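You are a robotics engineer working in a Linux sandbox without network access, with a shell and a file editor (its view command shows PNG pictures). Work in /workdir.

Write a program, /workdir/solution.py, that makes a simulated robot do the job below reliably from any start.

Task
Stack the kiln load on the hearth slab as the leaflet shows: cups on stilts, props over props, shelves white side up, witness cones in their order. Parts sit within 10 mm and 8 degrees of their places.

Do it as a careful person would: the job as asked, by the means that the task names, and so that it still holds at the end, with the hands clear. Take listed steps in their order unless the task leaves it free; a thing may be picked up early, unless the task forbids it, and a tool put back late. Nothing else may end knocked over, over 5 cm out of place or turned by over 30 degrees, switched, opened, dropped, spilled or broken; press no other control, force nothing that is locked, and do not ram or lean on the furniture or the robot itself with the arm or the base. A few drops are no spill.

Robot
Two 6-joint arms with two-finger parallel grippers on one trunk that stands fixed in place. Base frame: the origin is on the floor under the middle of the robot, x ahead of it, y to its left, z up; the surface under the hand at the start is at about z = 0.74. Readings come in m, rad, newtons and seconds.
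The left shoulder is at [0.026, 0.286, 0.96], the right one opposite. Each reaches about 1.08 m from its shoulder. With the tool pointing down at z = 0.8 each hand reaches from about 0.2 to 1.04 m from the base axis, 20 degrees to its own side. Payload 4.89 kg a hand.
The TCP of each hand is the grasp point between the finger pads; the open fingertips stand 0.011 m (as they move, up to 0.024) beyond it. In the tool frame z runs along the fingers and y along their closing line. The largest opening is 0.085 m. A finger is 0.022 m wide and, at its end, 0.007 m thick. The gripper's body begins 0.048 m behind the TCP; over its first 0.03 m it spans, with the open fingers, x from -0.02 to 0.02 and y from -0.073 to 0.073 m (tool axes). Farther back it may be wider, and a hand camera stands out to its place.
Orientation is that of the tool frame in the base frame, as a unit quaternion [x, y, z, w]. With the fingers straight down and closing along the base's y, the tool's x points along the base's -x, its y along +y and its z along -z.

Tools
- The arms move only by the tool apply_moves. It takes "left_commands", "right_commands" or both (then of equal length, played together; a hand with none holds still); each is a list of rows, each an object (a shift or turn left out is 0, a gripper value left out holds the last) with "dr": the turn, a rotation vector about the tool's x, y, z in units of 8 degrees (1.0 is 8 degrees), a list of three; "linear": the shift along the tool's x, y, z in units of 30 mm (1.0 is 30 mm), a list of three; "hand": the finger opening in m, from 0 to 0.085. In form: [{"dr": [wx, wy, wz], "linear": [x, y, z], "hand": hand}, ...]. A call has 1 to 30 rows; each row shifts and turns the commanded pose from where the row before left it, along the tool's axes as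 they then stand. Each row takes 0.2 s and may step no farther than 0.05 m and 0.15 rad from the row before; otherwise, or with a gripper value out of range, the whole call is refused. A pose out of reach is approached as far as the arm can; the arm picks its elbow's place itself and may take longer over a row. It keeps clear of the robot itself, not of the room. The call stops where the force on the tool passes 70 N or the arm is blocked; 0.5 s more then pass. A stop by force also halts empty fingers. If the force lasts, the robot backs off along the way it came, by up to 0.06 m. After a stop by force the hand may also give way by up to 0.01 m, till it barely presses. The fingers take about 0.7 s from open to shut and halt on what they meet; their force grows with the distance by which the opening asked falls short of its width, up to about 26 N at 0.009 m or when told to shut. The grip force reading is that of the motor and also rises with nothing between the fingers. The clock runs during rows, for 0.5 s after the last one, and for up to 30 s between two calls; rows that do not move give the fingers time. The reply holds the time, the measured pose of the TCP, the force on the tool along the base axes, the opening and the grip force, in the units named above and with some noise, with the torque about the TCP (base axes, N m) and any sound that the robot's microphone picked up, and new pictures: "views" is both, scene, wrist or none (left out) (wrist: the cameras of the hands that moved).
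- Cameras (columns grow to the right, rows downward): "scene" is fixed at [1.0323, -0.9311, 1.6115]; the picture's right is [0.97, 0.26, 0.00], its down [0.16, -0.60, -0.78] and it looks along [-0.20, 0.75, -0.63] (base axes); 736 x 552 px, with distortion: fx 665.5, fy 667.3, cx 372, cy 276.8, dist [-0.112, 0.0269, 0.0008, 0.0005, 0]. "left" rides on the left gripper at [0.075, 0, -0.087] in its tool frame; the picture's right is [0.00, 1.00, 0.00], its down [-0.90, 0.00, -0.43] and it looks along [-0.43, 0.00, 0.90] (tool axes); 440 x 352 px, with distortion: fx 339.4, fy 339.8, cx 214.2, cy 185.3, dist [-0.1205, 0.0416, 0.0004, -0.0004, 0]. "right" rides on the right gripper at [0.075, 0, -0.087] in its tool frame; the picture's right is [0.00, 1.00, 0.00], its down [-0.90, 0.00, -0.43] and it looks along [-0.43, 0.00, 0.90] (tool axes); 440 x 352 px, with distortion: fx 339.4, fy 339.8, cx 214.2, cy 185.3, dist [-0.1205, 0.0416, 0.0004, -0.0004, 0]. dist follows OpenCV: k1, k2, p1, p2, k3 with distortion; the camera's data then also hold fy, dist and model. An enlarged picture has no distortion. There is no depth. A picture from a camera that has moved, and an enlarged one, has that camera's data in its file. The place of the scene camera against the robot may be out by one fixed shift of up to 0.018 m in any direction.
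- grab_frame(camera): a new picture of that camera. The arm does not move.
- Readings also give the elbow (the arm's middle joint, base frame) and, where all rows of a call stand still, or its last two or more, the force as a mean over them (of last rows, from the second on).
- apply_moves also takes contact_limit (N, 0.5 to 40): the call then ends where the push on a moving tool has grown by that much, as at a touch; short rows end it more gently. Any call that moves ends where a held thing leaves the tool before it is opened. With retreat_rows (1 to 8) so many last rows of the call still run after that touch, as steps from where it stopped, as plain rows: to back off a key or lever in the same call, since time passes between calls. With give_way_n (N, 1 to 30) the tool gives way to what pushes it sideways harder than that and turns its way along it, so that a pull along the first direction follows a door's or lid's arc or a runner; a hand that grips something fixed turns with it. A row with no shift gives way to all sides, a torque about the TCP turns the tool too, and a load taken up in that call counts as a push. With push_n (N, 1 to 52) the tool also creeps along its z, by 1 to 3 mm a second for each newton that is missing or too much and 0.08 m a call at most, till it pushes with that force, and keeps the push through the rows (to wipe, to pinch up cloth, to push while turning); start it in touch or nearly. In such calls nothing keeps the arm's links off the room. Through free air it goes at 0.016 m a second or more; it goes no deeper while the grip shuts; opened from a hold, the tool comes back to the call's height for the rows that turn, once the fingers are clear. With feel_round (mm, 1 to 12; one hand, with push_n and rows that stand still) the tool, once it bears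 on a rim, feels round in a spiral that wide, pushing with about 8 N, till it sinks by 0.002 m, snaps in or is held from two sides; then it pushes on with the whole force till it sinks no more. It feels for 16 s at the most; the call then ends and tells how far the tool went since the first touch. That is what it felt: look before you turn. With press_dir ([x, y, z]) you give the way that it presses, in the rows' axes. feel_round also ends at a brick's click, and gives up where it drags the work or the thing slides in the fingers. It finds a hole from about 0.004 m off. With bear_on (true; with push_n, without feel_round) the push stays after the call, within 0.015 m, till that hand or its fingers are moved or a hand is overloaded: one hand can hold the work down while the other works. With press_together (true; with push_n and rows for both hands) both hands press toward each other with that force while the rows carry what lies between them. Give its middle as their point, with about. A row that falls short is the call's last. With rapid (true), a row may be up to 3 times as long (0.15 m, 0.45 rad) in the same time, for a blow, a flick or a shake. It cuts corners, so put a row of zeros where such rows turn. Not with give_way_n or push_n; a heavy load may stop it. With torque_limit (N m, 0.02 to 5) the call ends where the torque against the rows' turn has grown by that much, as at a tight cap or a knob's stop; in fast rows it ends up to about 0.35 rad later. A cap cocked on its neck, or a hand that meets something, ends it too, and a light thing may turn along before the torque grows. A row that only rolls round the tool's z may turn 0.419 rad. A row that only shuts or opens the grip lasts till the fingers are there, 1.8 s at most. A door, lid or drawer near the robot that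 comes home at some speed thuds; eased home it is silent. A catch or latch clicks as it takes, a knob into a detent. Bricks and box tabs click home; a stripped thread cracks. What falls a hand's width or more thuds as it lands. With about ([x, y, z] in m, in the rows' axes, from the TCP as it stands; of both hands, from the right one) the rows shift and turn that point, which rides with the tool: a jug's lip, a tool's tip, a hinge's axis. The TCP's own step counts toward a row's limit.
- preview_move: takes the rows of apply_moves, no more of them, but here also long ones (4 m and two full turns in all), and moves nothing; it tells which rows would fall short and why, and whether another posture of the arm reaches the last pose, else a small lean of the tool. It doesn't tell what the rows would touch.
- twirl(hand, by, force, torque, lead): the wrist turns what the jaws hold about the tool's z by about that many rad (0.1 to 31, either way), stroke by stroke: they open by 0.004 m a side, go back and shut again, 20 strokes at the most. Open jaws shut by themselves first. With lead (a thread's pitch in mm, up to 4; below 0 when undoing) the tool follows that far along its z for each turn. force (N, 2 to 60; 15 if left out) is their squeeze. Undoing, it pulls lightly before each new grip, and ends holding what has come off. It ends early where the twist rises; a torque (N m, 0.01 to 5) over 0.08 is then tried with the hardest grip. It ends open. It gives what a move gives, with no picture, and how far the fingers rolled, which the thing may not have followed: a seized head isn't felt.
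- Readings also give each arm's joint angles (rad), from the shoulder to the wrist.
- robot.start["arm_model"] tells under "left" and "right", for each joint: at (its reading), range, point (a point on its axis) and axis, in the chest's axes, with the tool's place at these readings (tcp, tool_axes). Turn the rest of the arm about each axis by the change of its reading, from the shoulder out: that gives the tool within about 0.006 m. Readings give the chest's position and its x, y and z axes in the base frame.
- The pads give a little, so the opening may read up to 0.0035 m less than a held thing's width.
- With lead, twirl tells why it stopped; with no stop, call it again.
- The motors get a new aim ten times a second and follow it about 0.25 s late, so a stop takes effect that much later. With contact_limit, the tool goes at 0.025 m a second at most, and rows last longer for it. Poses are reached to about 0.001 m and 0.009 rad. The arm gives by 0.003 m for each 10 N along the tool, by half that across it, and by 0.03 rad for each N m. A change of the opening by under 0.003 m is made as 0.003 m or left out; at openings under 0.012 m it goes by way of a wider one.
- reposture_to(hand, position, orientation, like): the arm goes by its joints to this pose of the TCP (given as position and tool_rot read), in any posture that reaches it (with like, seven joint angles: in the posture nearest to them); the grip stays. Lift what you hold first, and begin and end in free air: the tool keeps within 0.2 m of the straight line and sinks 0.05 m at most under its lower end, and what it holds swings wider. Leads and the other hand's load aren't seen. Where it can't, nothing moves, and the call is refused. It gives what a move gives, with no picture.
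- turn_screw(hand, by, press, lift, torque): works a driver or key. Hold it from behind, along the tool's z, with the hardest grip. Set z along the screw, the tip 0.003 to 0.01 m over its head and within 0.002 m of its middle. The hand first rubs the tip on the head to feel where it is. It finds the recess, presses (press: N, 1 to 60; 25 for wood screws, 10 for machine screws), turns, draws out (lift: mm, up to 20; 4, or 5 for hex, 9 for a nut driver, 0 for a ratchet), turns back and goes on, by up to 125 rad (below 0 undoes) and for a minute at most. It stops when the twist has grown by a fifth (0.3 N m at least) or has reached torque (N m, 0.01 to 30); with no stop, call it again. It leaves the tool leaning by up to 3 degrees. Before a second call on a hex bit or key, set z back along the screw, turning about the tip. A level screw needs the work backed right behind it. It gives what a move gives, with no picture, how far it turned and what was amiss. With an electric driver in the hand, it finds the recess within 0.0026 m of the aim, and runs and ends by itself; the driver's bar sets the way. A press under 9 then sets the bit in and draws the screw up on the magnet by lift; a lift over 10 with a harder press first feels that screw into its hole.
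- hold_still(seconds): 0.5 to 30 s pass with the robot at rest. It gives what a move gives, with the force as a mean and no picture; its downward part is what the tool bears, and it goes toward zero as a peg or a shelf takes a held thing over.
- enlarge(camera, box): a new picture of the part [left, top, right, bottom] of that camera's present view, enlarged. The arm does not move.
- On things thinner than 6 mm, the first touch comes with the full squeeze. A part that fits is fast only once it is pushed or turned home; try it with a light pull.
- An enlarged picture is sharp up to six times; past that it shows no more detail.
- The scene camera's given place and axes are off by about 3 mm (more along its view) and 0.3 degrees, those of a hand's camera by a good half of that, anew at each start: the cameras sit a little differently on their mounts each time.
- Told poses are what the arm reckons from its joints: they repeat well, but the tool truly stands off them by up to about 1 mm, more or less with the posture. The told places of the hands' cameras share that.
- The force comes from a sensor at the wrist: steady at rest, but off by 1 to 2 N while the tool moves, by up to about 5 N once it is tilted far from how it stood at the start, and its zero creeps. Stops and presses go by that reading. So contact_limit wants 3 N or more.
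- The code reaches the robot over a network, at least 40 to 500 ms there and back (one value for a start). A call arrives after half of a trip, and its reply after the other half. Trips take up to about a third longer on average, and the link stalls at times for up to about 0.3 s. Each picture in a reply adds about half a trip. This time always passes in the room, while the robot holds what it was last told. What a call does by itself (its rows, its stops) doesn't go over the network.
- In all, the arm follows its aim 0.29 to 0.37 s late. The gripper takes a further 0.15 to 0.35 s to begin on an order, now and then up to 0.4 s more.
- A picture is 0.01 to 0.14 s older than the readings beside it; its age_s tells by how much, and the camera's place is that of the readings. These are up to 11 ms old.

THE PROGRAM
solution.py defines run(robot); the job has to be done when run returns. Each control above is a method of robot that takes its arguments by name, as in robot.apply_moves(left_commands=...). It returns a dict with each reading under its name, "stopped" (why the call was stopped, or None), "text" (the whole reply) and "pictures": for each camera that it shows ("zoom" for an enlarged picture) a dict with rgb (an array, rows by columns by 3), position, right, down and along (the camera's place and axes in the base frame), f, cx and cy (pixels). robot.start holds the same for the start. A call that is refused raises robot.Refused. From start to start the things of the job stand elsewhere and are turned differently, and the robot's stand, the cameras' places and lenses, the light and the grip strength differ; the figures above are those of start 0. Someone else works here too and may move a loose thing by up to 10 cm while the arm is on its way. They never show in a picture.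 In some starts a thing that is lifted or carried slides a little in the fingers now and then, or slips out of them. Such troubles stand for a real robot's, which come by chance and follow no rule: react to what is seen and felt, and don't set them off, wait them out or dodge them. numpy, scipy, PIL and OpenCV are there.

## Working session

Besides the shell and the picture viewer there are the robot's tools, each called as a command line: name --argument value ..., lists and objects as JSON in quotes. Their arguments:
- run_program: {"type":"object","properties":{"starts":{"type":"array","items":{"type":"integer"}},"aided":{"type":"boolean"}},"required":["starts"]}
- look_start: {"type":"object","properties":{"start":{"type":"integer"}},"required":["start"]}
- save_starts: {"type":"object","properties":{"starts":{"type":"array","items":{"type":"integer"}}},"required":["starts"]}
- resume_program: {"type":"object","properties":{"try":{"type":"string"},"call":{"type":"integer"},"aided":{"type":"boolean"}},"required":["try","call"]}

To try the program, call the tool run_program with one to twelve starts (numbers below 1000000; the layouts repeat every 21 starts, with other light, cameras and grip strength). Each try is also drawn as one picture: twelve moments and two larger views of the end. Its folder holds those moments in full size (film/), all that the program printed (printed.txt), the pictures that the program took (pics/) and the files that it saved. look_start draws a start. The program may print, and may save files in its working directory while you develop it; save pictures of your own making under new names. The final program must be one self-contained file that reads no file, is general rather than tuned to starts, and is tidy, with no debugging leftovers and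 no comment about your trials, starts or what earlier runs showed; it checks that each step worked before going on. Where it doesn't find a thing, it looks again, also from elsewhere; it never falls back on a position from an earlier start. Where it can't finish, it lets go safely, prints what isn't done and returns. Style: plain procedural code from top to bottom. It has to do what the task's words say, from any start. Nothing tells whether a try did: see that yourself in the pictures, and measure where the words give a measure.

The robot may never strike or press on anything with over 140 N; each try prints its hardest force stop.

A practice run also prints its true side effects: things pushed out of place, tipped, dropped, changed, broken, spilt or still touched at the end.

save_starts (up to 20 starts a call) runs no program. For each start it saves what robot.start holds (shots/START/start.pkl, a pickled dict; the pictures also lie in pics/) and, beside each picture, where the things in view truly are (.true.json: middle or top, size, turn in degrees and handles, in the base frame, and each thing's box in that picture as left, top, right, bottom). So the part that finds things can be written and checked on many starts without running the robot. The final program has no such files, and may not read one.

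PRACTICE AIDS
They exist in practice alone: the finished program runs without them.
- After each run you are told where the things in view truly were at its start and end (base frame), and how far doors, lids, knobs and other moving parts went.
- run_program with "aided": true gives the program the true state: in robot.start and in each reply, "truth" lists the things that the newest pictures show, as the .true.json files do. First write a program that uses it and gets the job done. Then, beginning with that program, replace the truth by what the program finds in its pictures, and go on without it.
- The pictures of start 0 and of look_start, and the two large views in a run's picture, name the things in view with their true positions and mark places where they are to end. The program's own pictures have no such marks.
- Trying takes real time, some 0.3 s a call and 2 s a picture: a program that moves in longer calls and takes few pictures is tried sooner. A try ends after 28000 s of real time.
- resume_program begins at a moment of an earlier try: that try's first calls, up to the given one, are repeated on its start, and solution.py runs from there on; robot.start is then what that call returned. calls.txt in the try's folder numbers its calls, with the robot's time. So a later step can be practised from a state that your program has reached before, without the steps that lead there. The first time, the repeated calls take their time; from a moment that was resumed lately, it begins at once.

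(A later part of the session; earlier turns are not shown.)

```bash
cd /workdir && ls && ls src && wc -l src/* && cat src/a_arm.py
```

```text
base0.py
calib.py
dev.py
fake.py
kin.py
mont.py
pics
runs
shots
solution.py
src
start0
tmp
vdev.py
a_arm.py
b_sight.py
z_base.py
z_survey_test.py
z_t.py
z_t2.py
  312 src/a_arm.py
  202 src/b_sight.py
   66 src/z_base.py
   39 src/z_survey_test.py
   31 src/z_t.py
   40 src/z_t2.py
  690 total
import cv2
import numpy as np
from scipy.spatial.transform import Rotation

UP = np.array([0.0, 0.0, 1.0])
TABLE = 0.74
HANDS = ('right', 'left')

# Everything that the program knows while it runs.
state = {}


# ---------------------------------------------------------------- geometry

def unit(v):
    v = np.asarray(v, float)
    return v / np.linalg.norm(v, axis=-1, keepdims=True)


def about(axis, angle):
    """Rotation matrices about the x, y or z axis (0, 1, 2)."""
    angle = np.asarray(angle, float)
    i, j = (axis + 1) % 3, (axis + 2) % 3
    R = np.zeros(angle.shape + (3, 3))
    R[..., axis, axis] = 1
    R[..., i, i] = R[..., j, j] = np.cos(angle)
    R[..., j, i], R[..., i, j] = np.sin(angle), -np.sin(angle)
    return R


def turn_vector(R):
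    return Rotation.from_matrix(R).as_rotvec()


def turn_matrix(v):
    return Rotation.from_rotvec(v).as_matrix()


def heading(v):
    return np.arctan2(v[..., 1], v[..., 0])


def wrap(angle, period=2 * np.pi):
    return (angle + period / 2) % period - period / 2


def pointing(yaw, tilt=0.0):
    """The tool with a level closing line, tilted from straight down toward the heading yaw."""
    return about(2, yaw) @ about(1, np.pi - np.asarray(tilt))


def carried(p, R, points):
    """Points of a frame (or of each of many frames) in the base frame."""
    return np.asarray(p)[..., None, :] + points @ np.swapaxes(R, -1, -2)


# ---------------------------------------------------------------- the arms

SHOULDER = np.array([0.06, -0.42, 0.96])
UPPER_ARM, FOREARM, SIDE_STEP, WRIST, HAND_LENGTH = 0.425, 0.392, 0.134, 0.100, 0.242
JOINT_RANGE = np.array([[-2.9, 2.9], [-1.6, 1.9], [0.2, 2.7], [-1.08, 4.68], [-2.88, 2.88], [-2.98, 2.98]])
CAMERA_PLACE = np.array([0.075, 0.0, -0.087])
CAMERA_LEAN = np.radians(25.4)
WIDEST = 0.085


def mirror(hand):
    return np.array([1.0, 1.0 if hand == 'right' else -1.0, 1.0])


def inverse(hand, p, R, flipped=False):
    """Joint angles for tool poses, and whether each is in reach. The left arm mirrors the right."""
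    m = mirror(hand)
    x, z = R[..., 0] * m, R[..., 2] * m
    w = p * m - HAND_LENGTH * z - SHOULDER
    pan = heading(w) - np.arcsin(np.clip(SIDE_STEP / np.hypot(w[..., 0], w[..., 1]), -1, 1))
    x, z, w = (np.einsum('...ji,...j->...i', about(2, pan), v) for v in (x, z, w))
    side = np.where(flipped, -1.0, 1.0)
    bend = side * np.arccos(np.clip(z[..., 1], -1, 1))
    pitch = np.arctan2(-side * z[..., 0], -side * z[..., 2])
    c, s = np.cos(pitch), np.sin(pitch)
    roll = np.arctan2(np.sin(bend) * x[..., 1] + np.cos(bend) * (s * x[..., 0] + c * x[..., 2]),
                      s * x[..., 2] - c * x[..., 0])
    out, up = w[..., 0] - WRIST * c, w[..., 2] + WRIST * s
    elbow = np.arccos(np.clip((out ** 2 + up ** 2 - UPPER_ARM ** 2 - FOREARM ** 2)
                              / (2 * UPPER_ARM * FOREARM), -1, 1))
    lift = np.arctan2(out, up) - np.arctan2(FOREARM * np.sin(elbow), UPPER_ARM + FOREARM * np.cos(elbow))
    wrist = wrap(lift + elbow - pitch - 1.8) + 1.8
    q = np.stack([pan, lift, elbow, wrist, bend, roll], -1)
    in_range = ((q >= JOINT_RANGE[:, 0]) & (q <= JOINT_RANGE[:, 1])).all(-1)
    return q, in_range & (np.abs(bend) > 0.2)


def forward(hand, q):
    """Tool position and axes for joint angles, and balls (centres, radii) that cover the arm."""
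    q = np.asarray(q, float)
    pan = about(2, q[..., 0])
    upper = pan @ about(1, q[..., 1])
    fore = upper @ about(1, q[..., 2])
    wrist = fore @ about(1, -q[..., 3])
    R = wrist @ about(0, -q[..., 4]) @ about(1, q[..., 5]) @ np.array([[-1, 0, 0], [0, 0, 1], [0, 1, 0.0]])
    side = pan[..., 1]
    elbow = SHOULDER + UPPER_ARM * upper[..., 2]
    first = elbow + FOREARM * fore[..., 2]
    second = first + SIDE_STEP * side
    third = second + WRIST * wrist[..., 0]
    balls = [(elbow + d * side, 0.07) for d in (0.0, 0.07, 0.15)]
    balls += [(elbow + 0.138 * side - d * upper[..., 2], 0.06) for d in (0.1, 0.2)]
    balls += [(elbow + 0.007 * side + d * fore[..., 2], 0.046) for d in np.arange(0.06, 0.37, 0.03)]
    balls += [(first + d * side, 0.052) for d in (-0.025, 0.02, 0.07)]
    balls += [(second + d * wrist[..., 0], 0.05) for d in (-0.025, 0.015, 0.055)]
    m = mirror(hand)
    return ((third + HAND_LENGTH * R[..., 2]) * m, R * m[:, None] * m,
            np.stack([b[0] for b in balls], -2) * m, np.array([b[1] for b in balls]))


def fingertip(width):
    """How far the fingertips stand beyond the TCP at this opening."""
    return np.sqrt(0.0575 ** 2 - (width / 2 - 0.0055) ** 2) - 0.033


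def gripper_balls(width):
    """Balls (x, y, z, radius; tool frame) that cover the hand. The first 42 are the fingers' ends."""
    tip, half = fingertip(width), width / 2
    balls = []
    for s in (-1, 1):
        balls += [(x, s * (half + 0.0035), tip - d, 0.0035)
                  for x in (-0.0078, 0, 0.0078) for d in (0.0032, 0.011, 0.019, 0.027, 0.034)]
        balls += [(x, s * (half + 0.008), tip - d, 0.006) for x in (-0.004, 0.004) for d in (0.012, 0.022, 0.033)]
    for s in (-1, 1):
        inner, root = np.array([half + 0.008, tip - 0.045]), np.array([0.013, -0.0775])
        outer, crank = np.array([half + 0.024, tip - 0.051]), np.array([0.055 + 0.19 * half, -0.064 - 0.5 * half])
        for share in (0, 0.3, 0.6):
            y, z = inner + share * (root - inner)
            balls += [(x, s * y, z, 0.009) for x in (-0.011, 0.011)]
        for share in (0, 0.33, 0.67, 1):
            y, z = outer + share * (crank - outer)
            balls += [(x, s * y, z, 0.01) for x in (-0.006, 0.006)]
        balls += [(0, s * 0.01, -0.068, 0.022), (0, s * 0.027, -0.088, 0.023)]
        balls += [(-0.044, s * 0.01, z, 0.018) for z in (-0.093, -0.115)]
    balls += [(0, 0, z, 0.044) for z in (-0.12, -0.145, -0.175)]
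    balls += [(0, 0, z, 0.049) for z in (-0.205, -0.24, -0.272)]
    balls += [(0.08, 0, -0.102, 0.027), (0.05, 0, -0.118, 0.014)]
    return np.array(balls)


# ---------------------------------------------------------------- keeping clear

def solid(centre, R, half, round_=False, margin=0.025):
    """A box, or a cylinder about its z, that the robot passes no nearer than the margin."""
    return {'centre': np.asarray(centre, float), 'R': R, 'half': np.asarray(half, float),
            'round': round_, 'margin': margin}


def distance(body, points):
    local = np.abs((points - body['centre']) @ body['R'])
    if body['round']:
        d = np.stack([np.hypot(local[..., 0], local[..., 1]), local[..., 2]], -1) - body['half'][1:]
    else:
        d = local - body['half']
    return np.sqrt((np.maximum(d, 0) ** 2).sum(-1)) + np.minimum(d.max(-1), 0)


def gaps(points, radii, bodies, enough=0.04):
    """For each set of balls, the smallest distance to each of the bodies (at most enough)."""
    least = np.full(points.shape[:-2] + (len(bodies),), enough)
    sets = points.reshape(-1, *points.shape[-2:])
    low, high = sets.min(0), sets.max(0)
    middle, spread = (low + high) / 2, np.linalg.norm(high - low, axis=-1) / 2 + radii
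    for k, body in enumerate(bodies):
        near = distance(body, middle) - spread < enough
        if near.any():
            least[..., k] = np.minimum(enough, (distance(body, points[..., near, :]) - radii[near]).min(-1))
    return least


def arm_balls(hand, q, tool):
    p, R, centres, radii = forward(hand, q)
    return np.concatenate([carried(p, R, tool[:, :3]), centres], -2), np.concatenate([tool[:, 3], radii])


def arm_gap(hand, q, tool, bodies):
    return gaps(*arm_balls(hand, q, tool), bodies).min(-1)


def other(hand):
    return HANDS[hand == HANDS[0]]


def other_arm(hand, q=None):
    """Coarse bodies for the arm that does not move."""
    ends = np.array([[0, y, z, 0.055] for y in (-0.035, 0.035) for z in (-0.02, -0.08)]
                    + [[0.05, 0, -0.1, 0.06]] + [[0, 0, z, 0.055] for z in (-0.15, -0.21, -0.27)])
    centres, radii = arm_balls(other(hand), joints(other(hand)) if q is None else q, ends)
    return [solid(c, np.eye(3), [r + 0.005] * 3, True) for c, r in zip(centres, radii)]


def between(a, b, step=0.012):
    """Joint angles on the way from a to b, about a step of the hand apart."""
    travel = np.abs(b - a) @ [0.9, 0.9, 0.6, 0.3, 0.25, 0.12]
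    return np.linspace(a, b, int(travel / step) + 2)


def shifted(hand, q, shift):
    p, R = forward(hand, q)[:2]
    return inverse(hand, p + shift, R, q[4] < 0)


def find_way(hand, start, goal, tool, bodies):
    """Joint angles to pass through: straight if that is free, else over the top or round.

    The way comes no nearer to a body than its margin, or than one of the way's ends already is.
    """
    ends = gaps(*arm_balls(hand, np.array([start, goal]), tool), bodies)
    if ends[1].min() <= 0:
        return None
    allowed = np.minimum([body['margin'] for body in bodies], ends.min(0) - 0.002)

    def free(a, b):
        return bool((gaps(*arm_balls(hand, between(a, b), tool), bodies) >= allowed).all())

    def detours(q):
        home = unit((SHOULDER * mirror(hand) - forward(hand, q)[0]) * [1, 1, 0])
        inward = mirror(hand) * [0, 1, 0]
        found = [(0.0, [])]
        for up, back, aside in ((0.03, 0, 0), (0.06, 0, 0), (0.1, 0, 0), (0.15, 0, 0), (0.22, 0, 0), (0.3, 0, 0),
                                (0.04, 0.05, 0), (0.1, 0.08, 0), (0, 0.1, 0), (0.03, 0.18, 0), (0.17, 0.15, 0),
                                (0.25, 0.25, 0), (0, 0, 0.06), (0.05, 0, 0.06), (0.12, 0, 0.08), (0.1, 0.1, 0.1)):
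            via, ok = shifted(hand, q, up * UP + back * home + aside * inward)
            if ok and np.abs(via - q).max() < 1.5 and free(q, via):
                found.append((up + back + aside, [via]))
        return found

    if free(start, goal):
        return [start, goal]
    outs, backs = detours(start), detours(goal)
    options = sorted(((a + b, [start] + out, back + [goal]) for a, out in outs for b, back in backs),
                     key=lambda option: option[0])
    for _, out, back in options[1:]:
        if free(out[-1], back[0]):
            return out + back
    chance = np.random.default_rng(0)
    for _ in range(300):
        _, out, back = options[chance.integers(len(options))]
        via = (out[-1] + back[0]) / 2 + chance.normal(0, 1, 6) * [0.2, 0.3, 0.3, 0.5, 0.3, 0.5]
        via = np.clip(via, JOINT_RANGE[:, 0], JOINT_RANGE[:, 1])
        if via[4] * goal[4] > 0.1 and free(out[-1], via) and free(via, back[0]):
            return out + [via] + back
    return None


# ---------------------------------------------------------------- moving

def noted(reply):
    state['reply'] = reply
    return reply


def reading(hand, name):
    return np.array(state['reply'][hand + '_' + name])


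def pose(hand):
    return reading(hand, 'position'), Rotation.from_quat(reading(hand, 'tool_rot')).as_matrix()


def joints(hand):
    return np.delete(reading(hand, 'joint angles'), 2)


def opening(hand):
    return float(np.clip(reading(hand, 'opening'), 0, WIDEST))


def rows_between(p, R, p1, R1, step=0.048, turn=0.145):
    w = turn_vector(R.T @ R1)
    n = int(max(np.linalg.norm(p1 - p) / step, np.linalg.norm(w) / turn)) + 1
    return [{'linear': list((R @ turn_matrix(w * i / n)).T @ (p1 - p) / n / 0.03),
             'dr': list(w / n / np.radians(8))} for i in range(n)]


def send(hand, rows, views=None, **options):
    """Plays the rows, in as many calls as it takes. A call that is stopped is the last."""
    for i in range(0, len(rows), 30):
        if views and i + 30 >= len(rows):
            options['views'] = views
        reply = noted(state['robot'].apply_moves(**{hand + '_commands': rows[i:i + 30]}, **options))
        if reply['stopped']:
            break
    return reply


def straight(hand, p, R=None, step=0.02, **options):
    now = pose(hand)
    return send(hand, rows_between(*now, p, now[1] if R is None else R, step), **options)


def follow(hand, way, pace=1.0, width=None, **options):
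    """Moves through the joint angles of a way, easing into each corner."""
    rows, (p, R) = [], pose(hand)
    for a, b in zip(way[:-1], way[1:]):
        points, axes = forward(hand, np.linspace(a, b, 21))[:2]
        length = 20 * np.linalg.norm(np.diff(points, axis=0), axis=1).max()
        turn = 20 * np.linalg.norm(turn_vector(np.swapaxes(axes[:-1], 1, 2) @ axes[1:]), axis=1).max()
        n = int(max(length / 0.044, turn / 0.135, np.abs(b - a).max() / 0.2) / pace) + 1
        shares = np.r_[0.35, np.arange(1, n), n - 0.35, n] / n if n > 1 else np.array([0.5, 1.0])
        for p1, R1 in zip(*forward(hand, a + shares[:, None] * (b - a))[:2]):
            rows += rows_between(p, R, p1, R1)
            p, R = p1, R1
    if width is not None:
        rows[0]['hand'] = width
    return send(hand, rows, **options)
```

```bash
cd /workdir && cat src/b_sight.py && cat src/z_base.py && cat src/z_survey_test.py && cat src/z_t.py && cat dev.py vdev.py mont.py
```

```text
# ---------------------------------------------------------------- shapes

def ring(radius, z, n=36, at=(0.0, 0.0)):
    """A regular polygon, anticlockwise from above, with a corner toward +y."""
    angle = np.pi / 2 + 2 * np.pi * np.arange(n) / n
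    return np.stack([at[0] + radius * np.cos(angle), at[1] + radius * np.sin(angle), np.full(n, z)], -1)


def oblong(x, y, z):
    return np.array([[x, y, z], [-x, y, z], [-x, -y, z], [x, -y, z]])


def shape(levels, marks=(), folds=0):
    """A convex body on z = 0, the edges that show on its top, and how many turns of it look alike (0: all)."""
    corners = np.concatenate(levels)
    return {'corners': corners, 'marks': list(marks), 'folds': folds, 'height': corners[:, 2].max(),
            'radius': np.hypot(corners[:, 0], corners[:, 1]).max()}


def prop_shape(height):
    return shape([ring(0.0122, 0), ring(0.013, 0.001), ring(0.013, height - 0.001), ring(0.0122, height)],
                 [ring(0.006, height)])


PROP_SPOTS = [(0.0, 0.06), (-0.06, -0.06), (0.06, -0.06)]
STILT_SPOTS = [(-0.044, 0.0), (0.044, 0.0)]
SOCKETS = [(-0.027, 0.0), (0.0, 0.0), (0.027, 0.0)]
CONE_FOOT, CONE_TOP, SOCKET = 0.00924, 0.0048, 0.0103
SHAPES = {
    'slab': shape([oblong(0.09, 0.09, 0), oblong(0.09, 0.09, 0.03)],
                  [oblong(0.09, 0.09, 0.03)] + [ring(0.015, 0.03, at=spot) for spot in PROP_SPOTS], 1),
    'stilt': shape([ring(0.017, 0), ring(0.017, 0.008)]),
    'cup': shape([ring(0.0205, 0), ring(0.0223, 0.005), ring(0.0237, 0.012), ring(0.0247, 0.025),
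                  ring(0.0247, 0.0405), ring(0.0237, 0.042)], [ring(0.0214, 0.041)]),
    'tall prop': prop_shape(0.065),
    'short prop': prop_shape(0.05),
    'shelf': shape([oblong(0.08, 0.08, 0), oblong(0.08, 0.08, 0.009)], [], 4),
    'holder': shape([oblong(0.043, 0.0135, 0), oblong(0.043, 0.0135, 0.0125)],
                    [oblong(0.043, 0.0135, 0.0125)] + [ring(SOCKET, 0.0125, 3, spot) for spot in SOCKETS], 1),
    'cone': shape([ring(CONE_FOOT, 0, 3), ring(CONE_FOOT, 0.0095, 3), ring(CONE_TOP, 0.0398, 3)],
                  [ring(CONE_TOP, 0.0398, 3)], 3),
    'dish': shape([ring(0.0226, 0), ring(0.0268, 0.006), ring(0.0285, 0.013), ring(0.0292, 0.0198),
                   ring(0.0282, 0.0213)], [ring(0.0258, 0.0203)]),
}


# ---------------------------------------------------------------- pictures

def project(picture, points):
    local = (points - picture['eye']) @ picture['axes']
    return picture['f'] * local[..., :2] / np.maximum(local[..., 2:], 0.005) + picture['centre']


def on_level(picture, pixels, z):
    """Where the rays through these pixels meet the height z."""
    flat = (np.asarray(pixels, float) - picture['centre']) / picture['f']
    rays = np.concatenate([flat, np.ones_like(flat[..., :1])], -1) @ picture['axes'].T
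    return picture['eye'] + rays * ((z - picture['eye'][2]) / np.minimum(rays[..., 2:], -1e-3))


def sampled(image, pixels):
    flat = np.asarray(pixels, np.float32).reshape(-1, pixels.shape[-2], 2)
    values = cv2.remap(image, flat[..., 0], flat[..., 1], cv2.INTER_LINEAR, borderMode=cv2.BORDER_CONSTANT)
    return values.reshape(pixels.shape[:-1] + image.shape[2:])


def paint(mask, picture, points, value, grow=0):
    """Fills the outline of a convex body."""
    hull = cv2.convexHull(np.round(np.clip(project(picture, points), -9999, 9999) * 8).astype(np.int32))
    cv2.fillConvexPoly(mask, hull, value, shift=3)
    if grow >= 1:
        cv2.polylines(mask, [hull], True, value, min(200, 2 * int(grow)), shift=3)


def paint_balls(mask, picture, centres, radii, value):
    depths = (centres - picture['eye']) @ picture['axes'][:, 2]
    for pixel, radius, depth in zip(project(picture, centres), radii, depths):
        if depth > radius + 0.005 and np.abs(pixel).max() < 9999:
            cv2.circle(mask, (int(pixel[0]), int(pixel[1])), int(picture['f'] * radius / depth) + 1, value, -1)


def finger_ends(width):
    """The corners of the two fingers' ends (tool frame)."""
    tip = fingertip(width)
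    side = [(0.0, tip), (0.0075, tip), (0.0135, tip - 0.008), (0.0135, tip - 0.04), (0.0, tip - 0.04)]
    return [np.array([[x, s * (width / 2 + y), z] for x in (-0.011, 0.011) for y, z in side]) for s in (-1, 1)]


def prepared(raw, camera):
    """A picture without distortion, with the mask of what the robot itself leaves free."""
    rgb = raw['rgb'].astype(np.float32)
    free = np.ones(rgb.shape[:2], np.uint8)
    centre = np.array([raw['cx'], raw['cy']], float)
    if raw.get('dist') is not None and np.any(raw['dist']):
        lens = np.array([[raw['f'], 0, raw['cx']], [0, raw.get('fy', raw['f']), raw['cy']], [0, 0, 1]])
        centre += 20
        plain = np.array([[raw['f'], 0, centre[0]], [0, raw['f'], centre[1]], [0, 0, 1]])
        size = (rgb.shape[1] + 40, rgb.shape[0] + 40)
        maps = cv2.initUndistortRectifyMap(lens, np.array(raw['dist']), None, plain, size, cv2.CV_32FC1)
        rgb = np.clip(cv2.remap(rgb, *maps, cv2.INTER_CUBIC, borderMode=cv2.BORDER_REPLICATE), 0, 255)
        free = cv2.remap(free, *maps, cv2.INTER_NEAREST)
    picture = {'camera': camera, 'rgb': rgb, 'eye': np.array(raw['position'], float), 'f': float(raw['f']),
               'centre': centre, 'axes': np.array([raw['right'], raw['down'], raw['along']], float).T, 'free': free}
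    log = np.log(rgb + 25)
    grey = log.mean(-1, keepdims=True)
    picture['tones'] = cv2.GaussianBlur(np.concatenate([grey, 1.5 * (log - grey)], -1), (0, 0), 0.7)
    return picture


def hide_robot(picture):
    for hand in HANDS:
        p, R = pose(hand)
        balls = gripper_balls(opening(hand))[42:]
        if hand == picture['camera']:
            balls = balls[balls[:, 2] > -0.066]
        else:
            paint_balls(picture['free'], picture, *forward(hand, joints(hand))[2:], 0)
        paint_balls(picture['free'], picture, carried(p, R, balls[:, :3]), balls[:, 3] + 0.002, 0)
        for corners in finger_ends(opening(hand)):
            points = carried(p, R, corners)
            depth = ((points - picture['eye']) @ picture['axes'][:, 2]).min()
            if depth > 0.02:
                paint(picture['free'], picture, points, 0, 0.002 * picture['f'] / depth)


# ---------------------------------------------------------------- fitting shapes to edges

def edge_points(form, p, R, picture):
    """Points (the body's frame) on the edges that show, their normals in the picture, and which are outline."""
    corners = form['corners']
    pixels = project(picture, carried(p, R, corners))
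    loops = [corners[cv2.convexHull(pixels.astype(np.float32), returnPoints=False)[:, 0]]]
    if unit(picture['eye'] - p - form['height'] * R[:, 2]) @ R[:, 2] > 0.2:
        loops += form['marks']
    spacing = max(2.5, np.ptp(pixels, axis=0).max() / 40)
    points, normals, outer = [], [], []
    for k, loop in enumerate(loops):
        loop = np.concatenate([loop, loop[:1]])
        path = project(picture, carried(p, R, loop))
        steps = np.diff(path, axis=0)
        lengths = np.maximum(np.linalg.norm(steps, axis=1), 1e-6)
        run = np.r_[0, np.cumsum(lengths)]
        n = max(6, int(run[-1] / spacing))
        along = (np.arange(n) + 0.5) * run[-1] / n
        i = np.searchsorted(run, along) - 1
        points.append(loop[i] + ((along - run[i]) / lengths[i])[:, None] * (loop[i + 1] - loop[i]))
        turning = np.sign(np.sum(path[:-1, 0] * path[1:, 1] - path[1:, 0] * path[:-1, 1]))
        normals.append(turning * steps[i, ::-1] * [1, -1] / lengths[i, None])
        outer.append(np.full(n, k == 0))
    return np.concatenate(points), np.concatenate(normals), np.concatenate(outer)


def edge_offsets(picture, pixels, normals, spread):
    """How far along each normal the nearest clear edge lies, how clear it is (0 to 1), and which points show."""
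    reach = int(2.5 * spread) + 2
    offsets = np.arange(-reach, reach + 1.0)
    lines = pixels[:, None] + offsets[:, None] * normals[:, None]
    tangents = normals[:, None, ::-1] * [1, -1]
    tones = sum(sampled(picture['tones'], lines + k * tangents) for k in (-1, 0, 1)) / 3
    free = sampled(picture['free'], lines)
    slope = np.linalg.norm(tones[:, 2:] - tones[:, :-2], axis=-1) / 2
    peak = (slope[:, 1:-1] >= slope[:, :-2]) & (slope[:, 1:-1] >= slope[:, 2:]) & (free[:, :-4] * free[:, 4:] > 0)
    clear = slope[:, 1:-1] ** 2 / (slope[:, 1:-1] ** 2 + 0.04 ** 2) * peak
    j = np.argmax(clear * np.exp(-0.5 * (offsets[2:-2] / spread) ** 2), axis=1)
    i = np.arange(len(j))
    before, here, after = slope[i, j], slope[i, j + 1], slope[i, j + 2]
    found = offsets[j + 2] + np.clip(0.5 * (after - before) / (2 * here - before - after + 1e-9), -0.5, 0.5)
    shown = free[:, reach - 2:reach + 3].min(1) > 0
    return found, clear[i, j] * shown, shown


def fit(form, p, R, pictures, slack, spreads=(3, 3, 2, 2, 1.5, 1, 1), frame=np.eye(3)):
    """Moves a shape onto its edges in the pictures.

    slack: how far it may shift along, and turn about, the axes of the frame. Also gives the share of
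    its visible edges that were found, and the share of its edges that is visible.
    """
    p0, R0 = p, R
    stiffness = 1 / np.maximum(slack, 1e-6) ** 2
    for spread in spreads:
        H = np.diag(stiffness)
        g = -stiffness * np.r_[(p - p0) @ frame, turn_vector(R @ R0.T) @ frame]
        good, seen, count = 0.0, 0, 0
        for picture in pictures:
            points, normals, _ = edge_points(form, p, R, picture)
            arms = points @ R.T
            pixels = project(picture, p + arms)
            found, clear, shown = edge_offsets(picture, pixels, normals, spread)
            depth = (p + arms - picture['eye']) @ picture['axes'][:, 2]
            lean = -np.sum(normals * (pixels - picture['centre']), axis=1)
            push = np.c_[picture['f'] * normals, lean] @ picture['axes'].T / np.maximum(depth, 0.005)[:, None]
            J = np.c_[push @ frame, np.cross(arms, push) @ frame]
            weight = clear / (1 + (found / spread) ** 2) ** 2 / spread ** 2 * min(1, 60 / len(points))
            H += J.T @ (J * weight[:, None])
            g += J.T @ (found * weight)
            good += np.sum(clear * np.exp(-0.5 * (found / 1.5) ** 2))
            seen, count = seen + shown.sum(), count + len(shown)
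        step = np.linalg.solve(H, g)
        p, R = p + frame @ step[:3], turn_matrix(frame @ step[3:]) @ R
    return p, R, good / max(seen, 1), seen / count

def room():
    B = about(2, -np.pi / 4)
    return [solid(B @ [0.9, 0.53, TABLE - 0.1], B, [0.78, 0.41, 0.1], margin=.08),
            solid(B @ [0.5, 1.06, 1.2], B, [1.5, 0.1, 1.2]),
            solid(B @ [-0.51, 0.8, 1.0], B, [0.5, 0.2, 1.0], margin=.012),
            solid([-0.09, 0, 1.1], np.eye(3), [0.035, 0.035, 0.45], True),
            solid([-0.05, 0, 1.65], np.eye(3), [0.12, 0.13, 0.15]),
            solid([0.0, 0, 0.7], np.eye(3), [0.17, 0.53, 0.1]),
            solid(B @ [0.62, 0.8, 0.88], B, [0.27, 0.1, 0.16]),
            solid(B @ [0.82, 0.63, 0.82], B, [0.12, 0.14, 0.1]),
            ]


def aim(eye, target, yaw=None):
    d = unit(np.array(target) - eye)
    R = pointing(heading(d), np.arccos(-d[2]) - CAMERA_LEAN)
    return np.array(eye) - R @ CAMERA_PLACE, R


def go(hand, p, R, **kw):
    q, ok = inverse(hand, p, R)
    way = find_way(hand, joints(hand), q, gripper_balls(WIDEST), [dict(b, margin=min(b['margin'], .038)) for b in room()] + other_arm(hand)) if ok else None
    if way is None:
        print('no way', hand, p, ok)
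        return
    r = follow(hand, way, **kw)
    if r['stopped']:
        print(r['stopped'])



np.set_printoptions(precision=4, suppress=True, linewidth=200)

def wide(camera):
    r = state['robot'].grab_frame(camera=camera)
    P = prepared(r['pictures'][camera], camera); hide_robot(P); state[camera] = P
    return P

def zoom(camera, points, least=74):
    P = state[camera]
    if camera != 'scene':
        p, R = pose(camera)
        P = dict(P, eye=p + R @ CAMERA_PLACE, axes=R @ np.array([[0, 1, 0], [-.9033, 0, -.429], [-.429, 0, .9033]]).T)
    uv = project(P, points) - 20
    c = (uv.max(0) + uv.min(0)) / 2; w = max(least, *(np.ptp(uv, axis=0) * [1.3, 1.3 * 1.25] + 20))
    half = np.array([w, w * .8]) / 2
    c = np.clip(c, half, np.array([440, 352]) - half)
    r = state['robot'].enlarge(camera=camera, box=[int(v) for v in np.r_[c - half, c + half]])
    Z = prepared(r['pictures']['zoom'], camera); hide_robot(Z)
    return Z

def deg(R):
    return np.degrees(turn_vector(R)).round(1)

def viewpoint(hand, target, az, el, dist, bodies):
    best = None
    for psi in np.radians(np.arange(0, 360, 20)):
        d = about(2, az) @ [np.cos(el), 0, -np.sin(el)]
        R = turn_matrix(d * psi) @ pointing(az, np.pi / 2 - el - CAMERA_LEAN)
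        p = target - dist * d - R @ CAMERA_PLACE
        q, ok = inverse(hand, p, R)
        if ok and arm_gap(hand, q, gripper_balls(WIDEST), bodies) > .03:
            c = np.abs(q - joints(hand)).sum()
            if best is None or c < best[0]: best = (c, p, R)
    return best and best[1:]

def room():
    B = about(2, -np.pi / 4)
    return [solid(B @ [0.9, 0.53, TABLE - 0.1], B, [0.78, 0.41, 0.1]),
            solid(B @ [0.5, 1.06, 1.2], B, [1.5, 0.1, 1.2]),
            solid(B @ [-0.51, 0.8, 1.0], B, [0.5, 0.2, 1.0], margin=.012),
            solid([-0.09, 0, 1.1], np.eye(3), [0.035, 0.035, 0.45], True),
            solid([-0.05, 0, 1.65], np.eye(3), [0.12, 0.13, 0.15]),
            solid([0.0, 0, 0.7], np.eye(3), [0.17, 0.53, 0.1]),
            solid(B @ [0.62, 0.8, 0.88], B, [0.27, 0.1, 0.16]),
            solid(B @ [0.82, 0.63, 0.82], B, [0.12, 0.14, 0.1]),
            solid(B @ [0.55, 0.55, 0.76], B, [0.45, 0.35, 0.06])]


def aim(eye, target, yaw=None):
    d = unit(np.array(target) - eye)
    R = pointing(heading(d), np.arccos(-d[2]) - CAMERA_LEAN)
    return np.array(eye) - R @ CAMERA_PLACE, R


def go(hand, p, R, **kw):
    q, ok = inverse(hand, p, R)
    way = find_way(hand, joints(hand), q, gripper_balls(WIDEST), room() + other_arm(hand)) if ok else None
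    if way is None:
        print('no way', hand, p, ok)
        return
    r = follow(hand, way, **kw)
    if r['stopped']:
        print(r['stopped'])


def run(robot):
    state['robot'] = robot
    noted(robot.start)
    go('right', *aim([0.5, -0.2, 1.2], [0.62, -0.12, TABLE]), views='wrist')
    go('right', *aim([0.75, -0.38, 1.2], [0.94, -0.24, TABLE]), views='wrist')
    go('left', *aim([0.48, 0.1, 1.2], [0.56, 0.17, TABLE]), views='wrist')
    go('left', *aim([0.62, 0.12, 1.15], [0.74, 0.34, TABLE]), views='wrist')
    go('left', *aim([0.7, 0.08, 1.2], [0.88, 0.03, TABLE]), views='both')
def mv(p1, R1, step, extra=0, **o):
    p, R = state['cmd']
    send('right', rows_between(p, R, p1, R1, step) + [{}] * extra, **o)
    state['cmd'] = (p1, R1)

def err(p, R):
    a, b = pose('right')
    return ' '.join('%5.2f' % v for v in np.r_[(a - p) * 1000, np.degrees(turn_vector(b @ R.T))])

def run(robot):
    state['robot'] = robot
    noted(robot.start)
    state['cmd'] = pose('right')
    p, R = np.array([0.8, 0.04, 0.9]), pointing(np.radians(-45))
    mv(np.array([.7, -.05, 1.0]), R, .04); mv(p, R, .03); print('arrive', err(p, R))
    for k in range(3):
        noted(robot.hold_still(seconds=1.5)); print('still', err(p, R))
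    for k in range(5):
        mv(p + [0, 0, .01], R, .01); a = err(p + [0, 0, .01], R); mv(p, R, .003); print('cycle', a, '|', err(p, R))
    for k in range(8):
        t = p + [.0002 * k, .0002 * k, 0]
        mv(t + [0, 0, .01], R, .01); mv(t, R, .003); print('shift', k, err(t, R))
    for k in range(8):
        t = t - [0, 0, .001]
        mv(t, R, .003); print('down1', k, err(t, R))
    for k in range(10):
        t = t + [0.0002, -0.0002, 0]
        mv(t, R, .003); print('side.2', k, err(t, R))
    for k in range(6):
        mv(t + [0, 0, .003], R, .01); a = err(t + [0, 0, .003], R); mv(t, R, .001); print('small', a, '|', err(t, R))
    print(state['reply']['text'])
import numpy as np, cv2, json, pickle, glob, os
from PIL import Image
from mont import mont
np.set_printoptions(precision=4,suppress=True,linewidth=200)
def load(f):
    f=f.replace('.png','')
    p=json.load(open(f+'.json')); p={k:(np.array(v) if isinstance(v,list) else v) for k,v in p.items()}
    p['rgb']=np.array(Image.open(f+'.png').convert('RGB')); return p
def proj(p,X):
    d=np.asarray(X,float)-p['position']
    z=d@p['along']; x=d@p['right']/z; y=d@p['down']/z
    k=p.get('dist',np.zeros(5)); r=x*x+y*y; g=1+k[0]*r+k[1]*r*r
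    xd=x*g+2*k[2]*x*y+k[3]*(r+2*x*x); yd=y*g+k[2]*(r+2*y*y)+2*k[3]*x*y
    uv=np.stack([p['f']*xd+p['cx'],p.get('fy',p['f'])*yd+p['cy']],-1)
    uv[(z<0)|(r>1.2)]=-1e4
    return uv
def ray(p,u,v):
    K=np.array([[p['f'],0,p['cx']],[0,p.get('fy',p['f']),p['cy']],[0,0,1]])
    x,y=cv2.undistortPoints(np.array([[[u,v]]],float),K,p.get('dist',np.zeros(5)))[0,0]
    return x*p['right']+y*p['down']+p['along']
def bp(p,u,v,z):
    r=ray(p,u,v); return p['position']+r*(z-p['position'][2])/r[2]
def tri(obs):
    A=np.zeros((3,3));b=np.zeros(3)
    for p,u,v in obs:
        r=ray(p,u,v); r/=np.linalg.norm(r); M=np.eye(3)-np.outer(r,r); A+=M; b+=M@p['position']
    return np.linalg.solve(A,b)
def top(p,z=.74,x=(1.3,.1),y=(.65,-.55),res=.003,grid=True):
    X,Y=np.meshgrid(np.arange(x[0],x[1],-res),np.arange(y[0],y[1],-res),indexing='ij')
    uv=proj(p,np.stack([X,Y,X*0+z],-1)).astype(np.float32)
    im=cv2.remap(p['rgb'],uv[...,0],uv[...,1],cv2.INTER_LINEAR)
    if grid:
        for g in np.arange(-1,1.5,.2):
            i=int(round((x[0]-g)/res)); j=int(round((y[0]-g)/res))
            if 0<=i<im.shape[0]: im[i,::3]=(0,255,255)
            if 0<=j<im.shape[1]: im[::3,j]=(0,255,255)
    return im
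def truth(s):
    T={}
    for c in ['scene','left','right']:
        for t in json.load(open(f'/workdir/shots/{s%21}/pics/000_{c}.true.json'))['things']:
            T[(t['name'],tuple(t['centre']))]=t
    return list(T.values())
def start(s): return pickle.load(open(f'/workdir/shots/{s}/start.pkl','rb'))
import sys; sys.path.insert(0,'/workdir')
from dev import *
import solution as S
def pic(f,cam=None):
    r=load(f); c=cam or ('left' if 'left' in f else 'scene' if 'scene' in f else 'right')
    return S.prepared(r,c)
def draw(P,form,p,R,k=2,im=None,col=(0,255,255)):
    if im is None: im=cv2.resize(P['rgb'].astype(np.uint8),None,fx=k,fy=k,interpolation=cv2.INTER_CUBIC)
    pts,n,o=S.edge_points(form,p,R,P)
    for u,v in (S.project(P,S.carried(p,R,pts))+.5)*k-.5:
        if abs(u)<1e4 and abs(v)<1e4: cv2.circle(im,(int(round(u)),int(round(v))),1,col,-1)
    return im
def yaw(R): return np.degrees(np.arctan2(R[1,0],R[0,0]))
import sys, numpy as np
from PIL import Image, ImageDraw
def mont(files,out,cols=3,scale=1.0,label=True):
    ims=[Image.open(f).convert('RGB') if isinstance(f,str) else Image.fromarray(f) for f in files]
    ims=[i.resize((int(i.width*scale),int(i.height*scale)),Image.BICUBIC) for i in ims]
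    w=max(i.width for i in ims);h=max(i.height for i in ims)
    M=Image.new('RGB',(w*cols,h*((len(ims)+cols-1)//cols)))
    for k,i in enumerate(ims):
        if label and isinstance(files[k],str): ImageDraw.Draw(i).text((3,3),files[k].split('/')[-1],fill=(255,0,255))
        M.paste(i,((k%cols)*w,(k//cols)*h))
    M.save(out)
if __name__=='__main__':
    mont(sys.argv[4:],sys.argv[1],int(sys.argv[2]),float(sys.argv[3]))
```

View /workdir/start0/pics/000_scene.png

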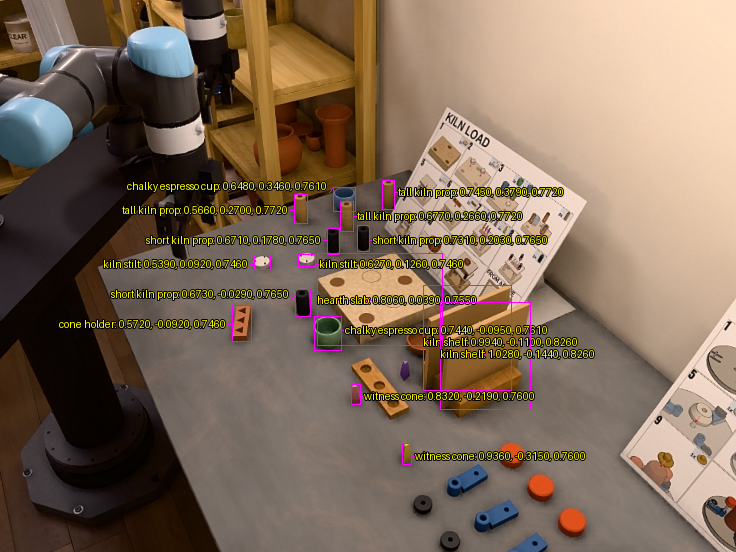

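```bash
cd /workdir && ls runs | tr '\n' ' ' && ls runs/009_start0/pics runs/004_start0/pics runs/005_start0/pics | tr '\n' ' ' && python3 mont.py tmp/m.png 3 1.0 runs/009_start0/pics/00[1-5]_*[tl].png runs/009_start0/pics/00[1-5]_left.png; cat src/z_t2.py; cat shots/0/pics/000_scene.true.json | head -c 1500
```

```text
003_start0 004_start0 005_start0 006_start0 008_start0 009_start0 009_start1 009_start10 009_start2 009_start3 009_start4 009_start5 009_start6 009_start7 009_start8 009_start9 010_start11 010_start12 010_start13 010_start14 010_start15 010_start16 010_start17 010_start18 010_start19 010_start20 011_start18 012_start18 013_start0 013_start18 014_start18 014_start39 015_start0 015_start18 016_start18 017_start0 018_start18 019_start19 019_start20 019_start4 019_start5 020_start18 021_start0 runs/004_start0/pics: 000_left.json 000_left.png 000_right.json 000_right.png 000_scene.json 000_scene.png 001_right.json 001_right.png 001_scene.json 001_scene.png 002_zoom.json 002_zoom.png 003_zoom.json 003_zoom.png 004_zoom.json 004_zoom.png 005_zoom.json 005_zoom.png 006_right.json 006_right.png 006_scene.json 006_scene.png 007_zoom.json 007_zoom.png 008_zoom.json 008_zoom.png 009_zoom.json 009_zoom.png 010_zoom.json 010_zoom.png 011_zoom.json 011_zoom.png 012_zoom.json 012_zoom.png 013_zoom.json 013_zoom.png 014_zoom.json 014_zoom.png 015_zoom.json 015_zoom.png 016_zoom.json 016_zoom.png 017_zoom.json 017_zoom.png 018_zoom.json 018_zoom.png  runs/005_start0/pics: 000_left.json 000_left.png 000_right.json 000_right.png 000_scene.json 000_scene.png 001_right.json 001_right.png 002_zoom.json 002_zoom.png 003_zoom.json 003_zoom.png 004_zoom.json 004_zoom.png 005_zoom.json 005_zoom.png 006_zoom.json 006_zoom.png 007_zoom.json 007_zoom.png 008_zoom.json 008_zoom.png 009_zoom.json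 009_zoom.png 010_zoom.json 010_zoom.png 011_zoom.json 011_zoom.png 012_zoom.json 012_zoom.png 016_right.json 016_right.png 017_zoom.json 017_zoom.png 021_right.json 021_right.png 022_zoom.json 022_zoom.png 026_right.json 026_right.png 027_zoom.json 027_zoom.png 031_right.json 031_right.png 032_zoom.json 032_zoom.png 035_right.json 035_right.png 037_zoom.json 037_zoom.png 040_right.json 040_right.png 041_zoom.json 041_zoom.png 045_right.json 045_right.png 046_zoom.json 046_zoom.png 050_right.json 050_right.png 051_zoom.json 051_zoom.png 055_right.json 055_right.png 056_zoom.json 056_zoom.png 059_right.json 059_right.png 061_zoom.json 061_zoom.png 064_right.json 064_right.png 065_zoom.json 065_zoom.png 069_right.json 069_right.png 070_zoom.json 070_zoom.png  runs/009_start0/pics: 000_left.json 000_left.png 000_right.json 000_right.png 000_scene.json 000_scene.png 001_right.json 001_right.png 002_right.json 002_right.png 003_left.json 003_left.png 005_left.json 005_left.png 006_left.json 006_left.png 006_scene.json 006_scene.png 
def room():
    B = about(2, -np.pi / 4)
    return [solid(B @ [0.9, 0.53, TABLE - 0.1], B, [0.78, 0.41, 0.1]),
            solid(B @ [0.5, 1.06, 1.2], B, [1.5, 0.1, 1.2]),
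            solid(B @ [-0.51, 0.8, 1.0], B, [0.5, 0.2, 1.0], margin=.012),
            solid([-0.05, 0, 0.8], np.eye(3), [0.17, 0.14, 0.7]),
            solid(B @ [0.62, 0.8, 0.88], B, [0.27, 0.1, 0.16]),
            solid(B @ [0.82, 0.63, 0.82], B, [0.12, 0.14, 0.1]),
            solid(B @ [0.55, 0.55, 0.76], B, [0.45, 0.35, 0.06])]


def aim(eye, target, yaw=None):
    d = unit(np.array(target) - eye)
    R = pointing(heading(d), np.arccos(-d[2]) - CAMERA_LEAN)
    return np.array(eye) - R @ CAMERA_PLACE, R


def go(hand, p, R, **kw):
    q, ok = inverse(hand, p, R)
    way = find_way(hand, joints(hand), q, gripper_balls(WIDEST), room() + other_arm(hand)) if ok else None
    if way is None:
        print('no way', hand, p, ok)
        return
    r = follow(hand, way, **kw)
    if r['stopped']:
        print(r['stopped'])


def run(robot):
    state['robot'] = robot
    noted(robot.start)
    go('right', *aim([0.55, -0.22, 1.15], [0, 0, 1.15]), views='wrist')
    p, R = aim([0.55, -0.3, 1.2], [0, 0, 1.15])
    q, ok = inverse('right', p, R, True)
    r = noted(robot.reposture_to(hand='right', position=list(p), orientation=list(Rotation.from_matrix(R).as_quat()), like=list(np.insert(q, 2, 0))))
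    print(q, r['text'])
    go2 = lambda p, R: follow('right', [joints('right'), inverse('right', p, R, True)[0]], views='wrist')
    go2(*aim([0.3, -0.45, 1.2], [0, 0, 1.2]))
    print(joints('right'))
{"time_s": 0.0, "things": [{"name": "hearth slab", "centre": [0.806, 0.039, 0.755], "size": [0.18, 0.18, 0.03], "yaw": -46.0, "tilt": 0, "foot_top_z": [0.74, 0.77], "box": [317, 253, 442, 345]}, {"name": "tall kiln prop", "centre": [0.677, 0.266, 0.772], "size": [0.026, 0.026, 0.065], "yaw": 133.0, "tilt": 0, "foot_top_z": [0.74, 0.805], "box": [340, 201, 353, 231]}, {"name": "short kiln prop", "centre": [0.731, 0.203, 0.765], "size": [0.026, 0.026, 0.05], "yaw": 157.0, "tilt": 0, "foot_top_z": [0.74, 0.79], "box": [357, 225, 369, 251]}, {"name": "tall kiln prop", "centre": [0.745, 0.379, 0.772], "size": [0.026, 0.026, 0.065], "yaw": 122.0, "tilt": 0, "foot_top_z": [0.74, 0.805], "box": [382, 180, 394, 209]}, {"name": "short kiln prop", "centre": [0.671, 0.178, 0.765], "size": [0.026, 0.026, 0.05], "yaw": 41.0, "tilt": 0, "foot_top_z": [0.74, 0.79], "box": [327, 228, 339, 254]}, {"name": "tall kiln prop", "centre": [0.566, 0.27, 0.772], "size": [0.026, 0.026, 0.065], "yaw": 167.0, "tilt": 0, "foot_top_z": [0.74, 0.805], "box": [294, 194, 307, 223]}, {"name": "short kiln prop", "centre": [0.673, -0.029, 0.765], "size": [0.026, 0.026, 0.05], "yaw": 67.0, "tilt": 0, "foot_top_z": [0.74, 0.79], "box": [295, 289, 310, 316]}, {"name": "kiln stilt", "centre": [0.627, 0.126, 0.746], "size": [0.034, 0.034, 0.013], "yaw": -160.0, "tilt": 0, "foot_top_z": [0.74, 0.753], "box": [298, 254, 315, 266]}, {"name": "chalky espresso cup", "centre": [0.648, 0.346, 0.761], "size": [0.05, 0.048, 0
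```

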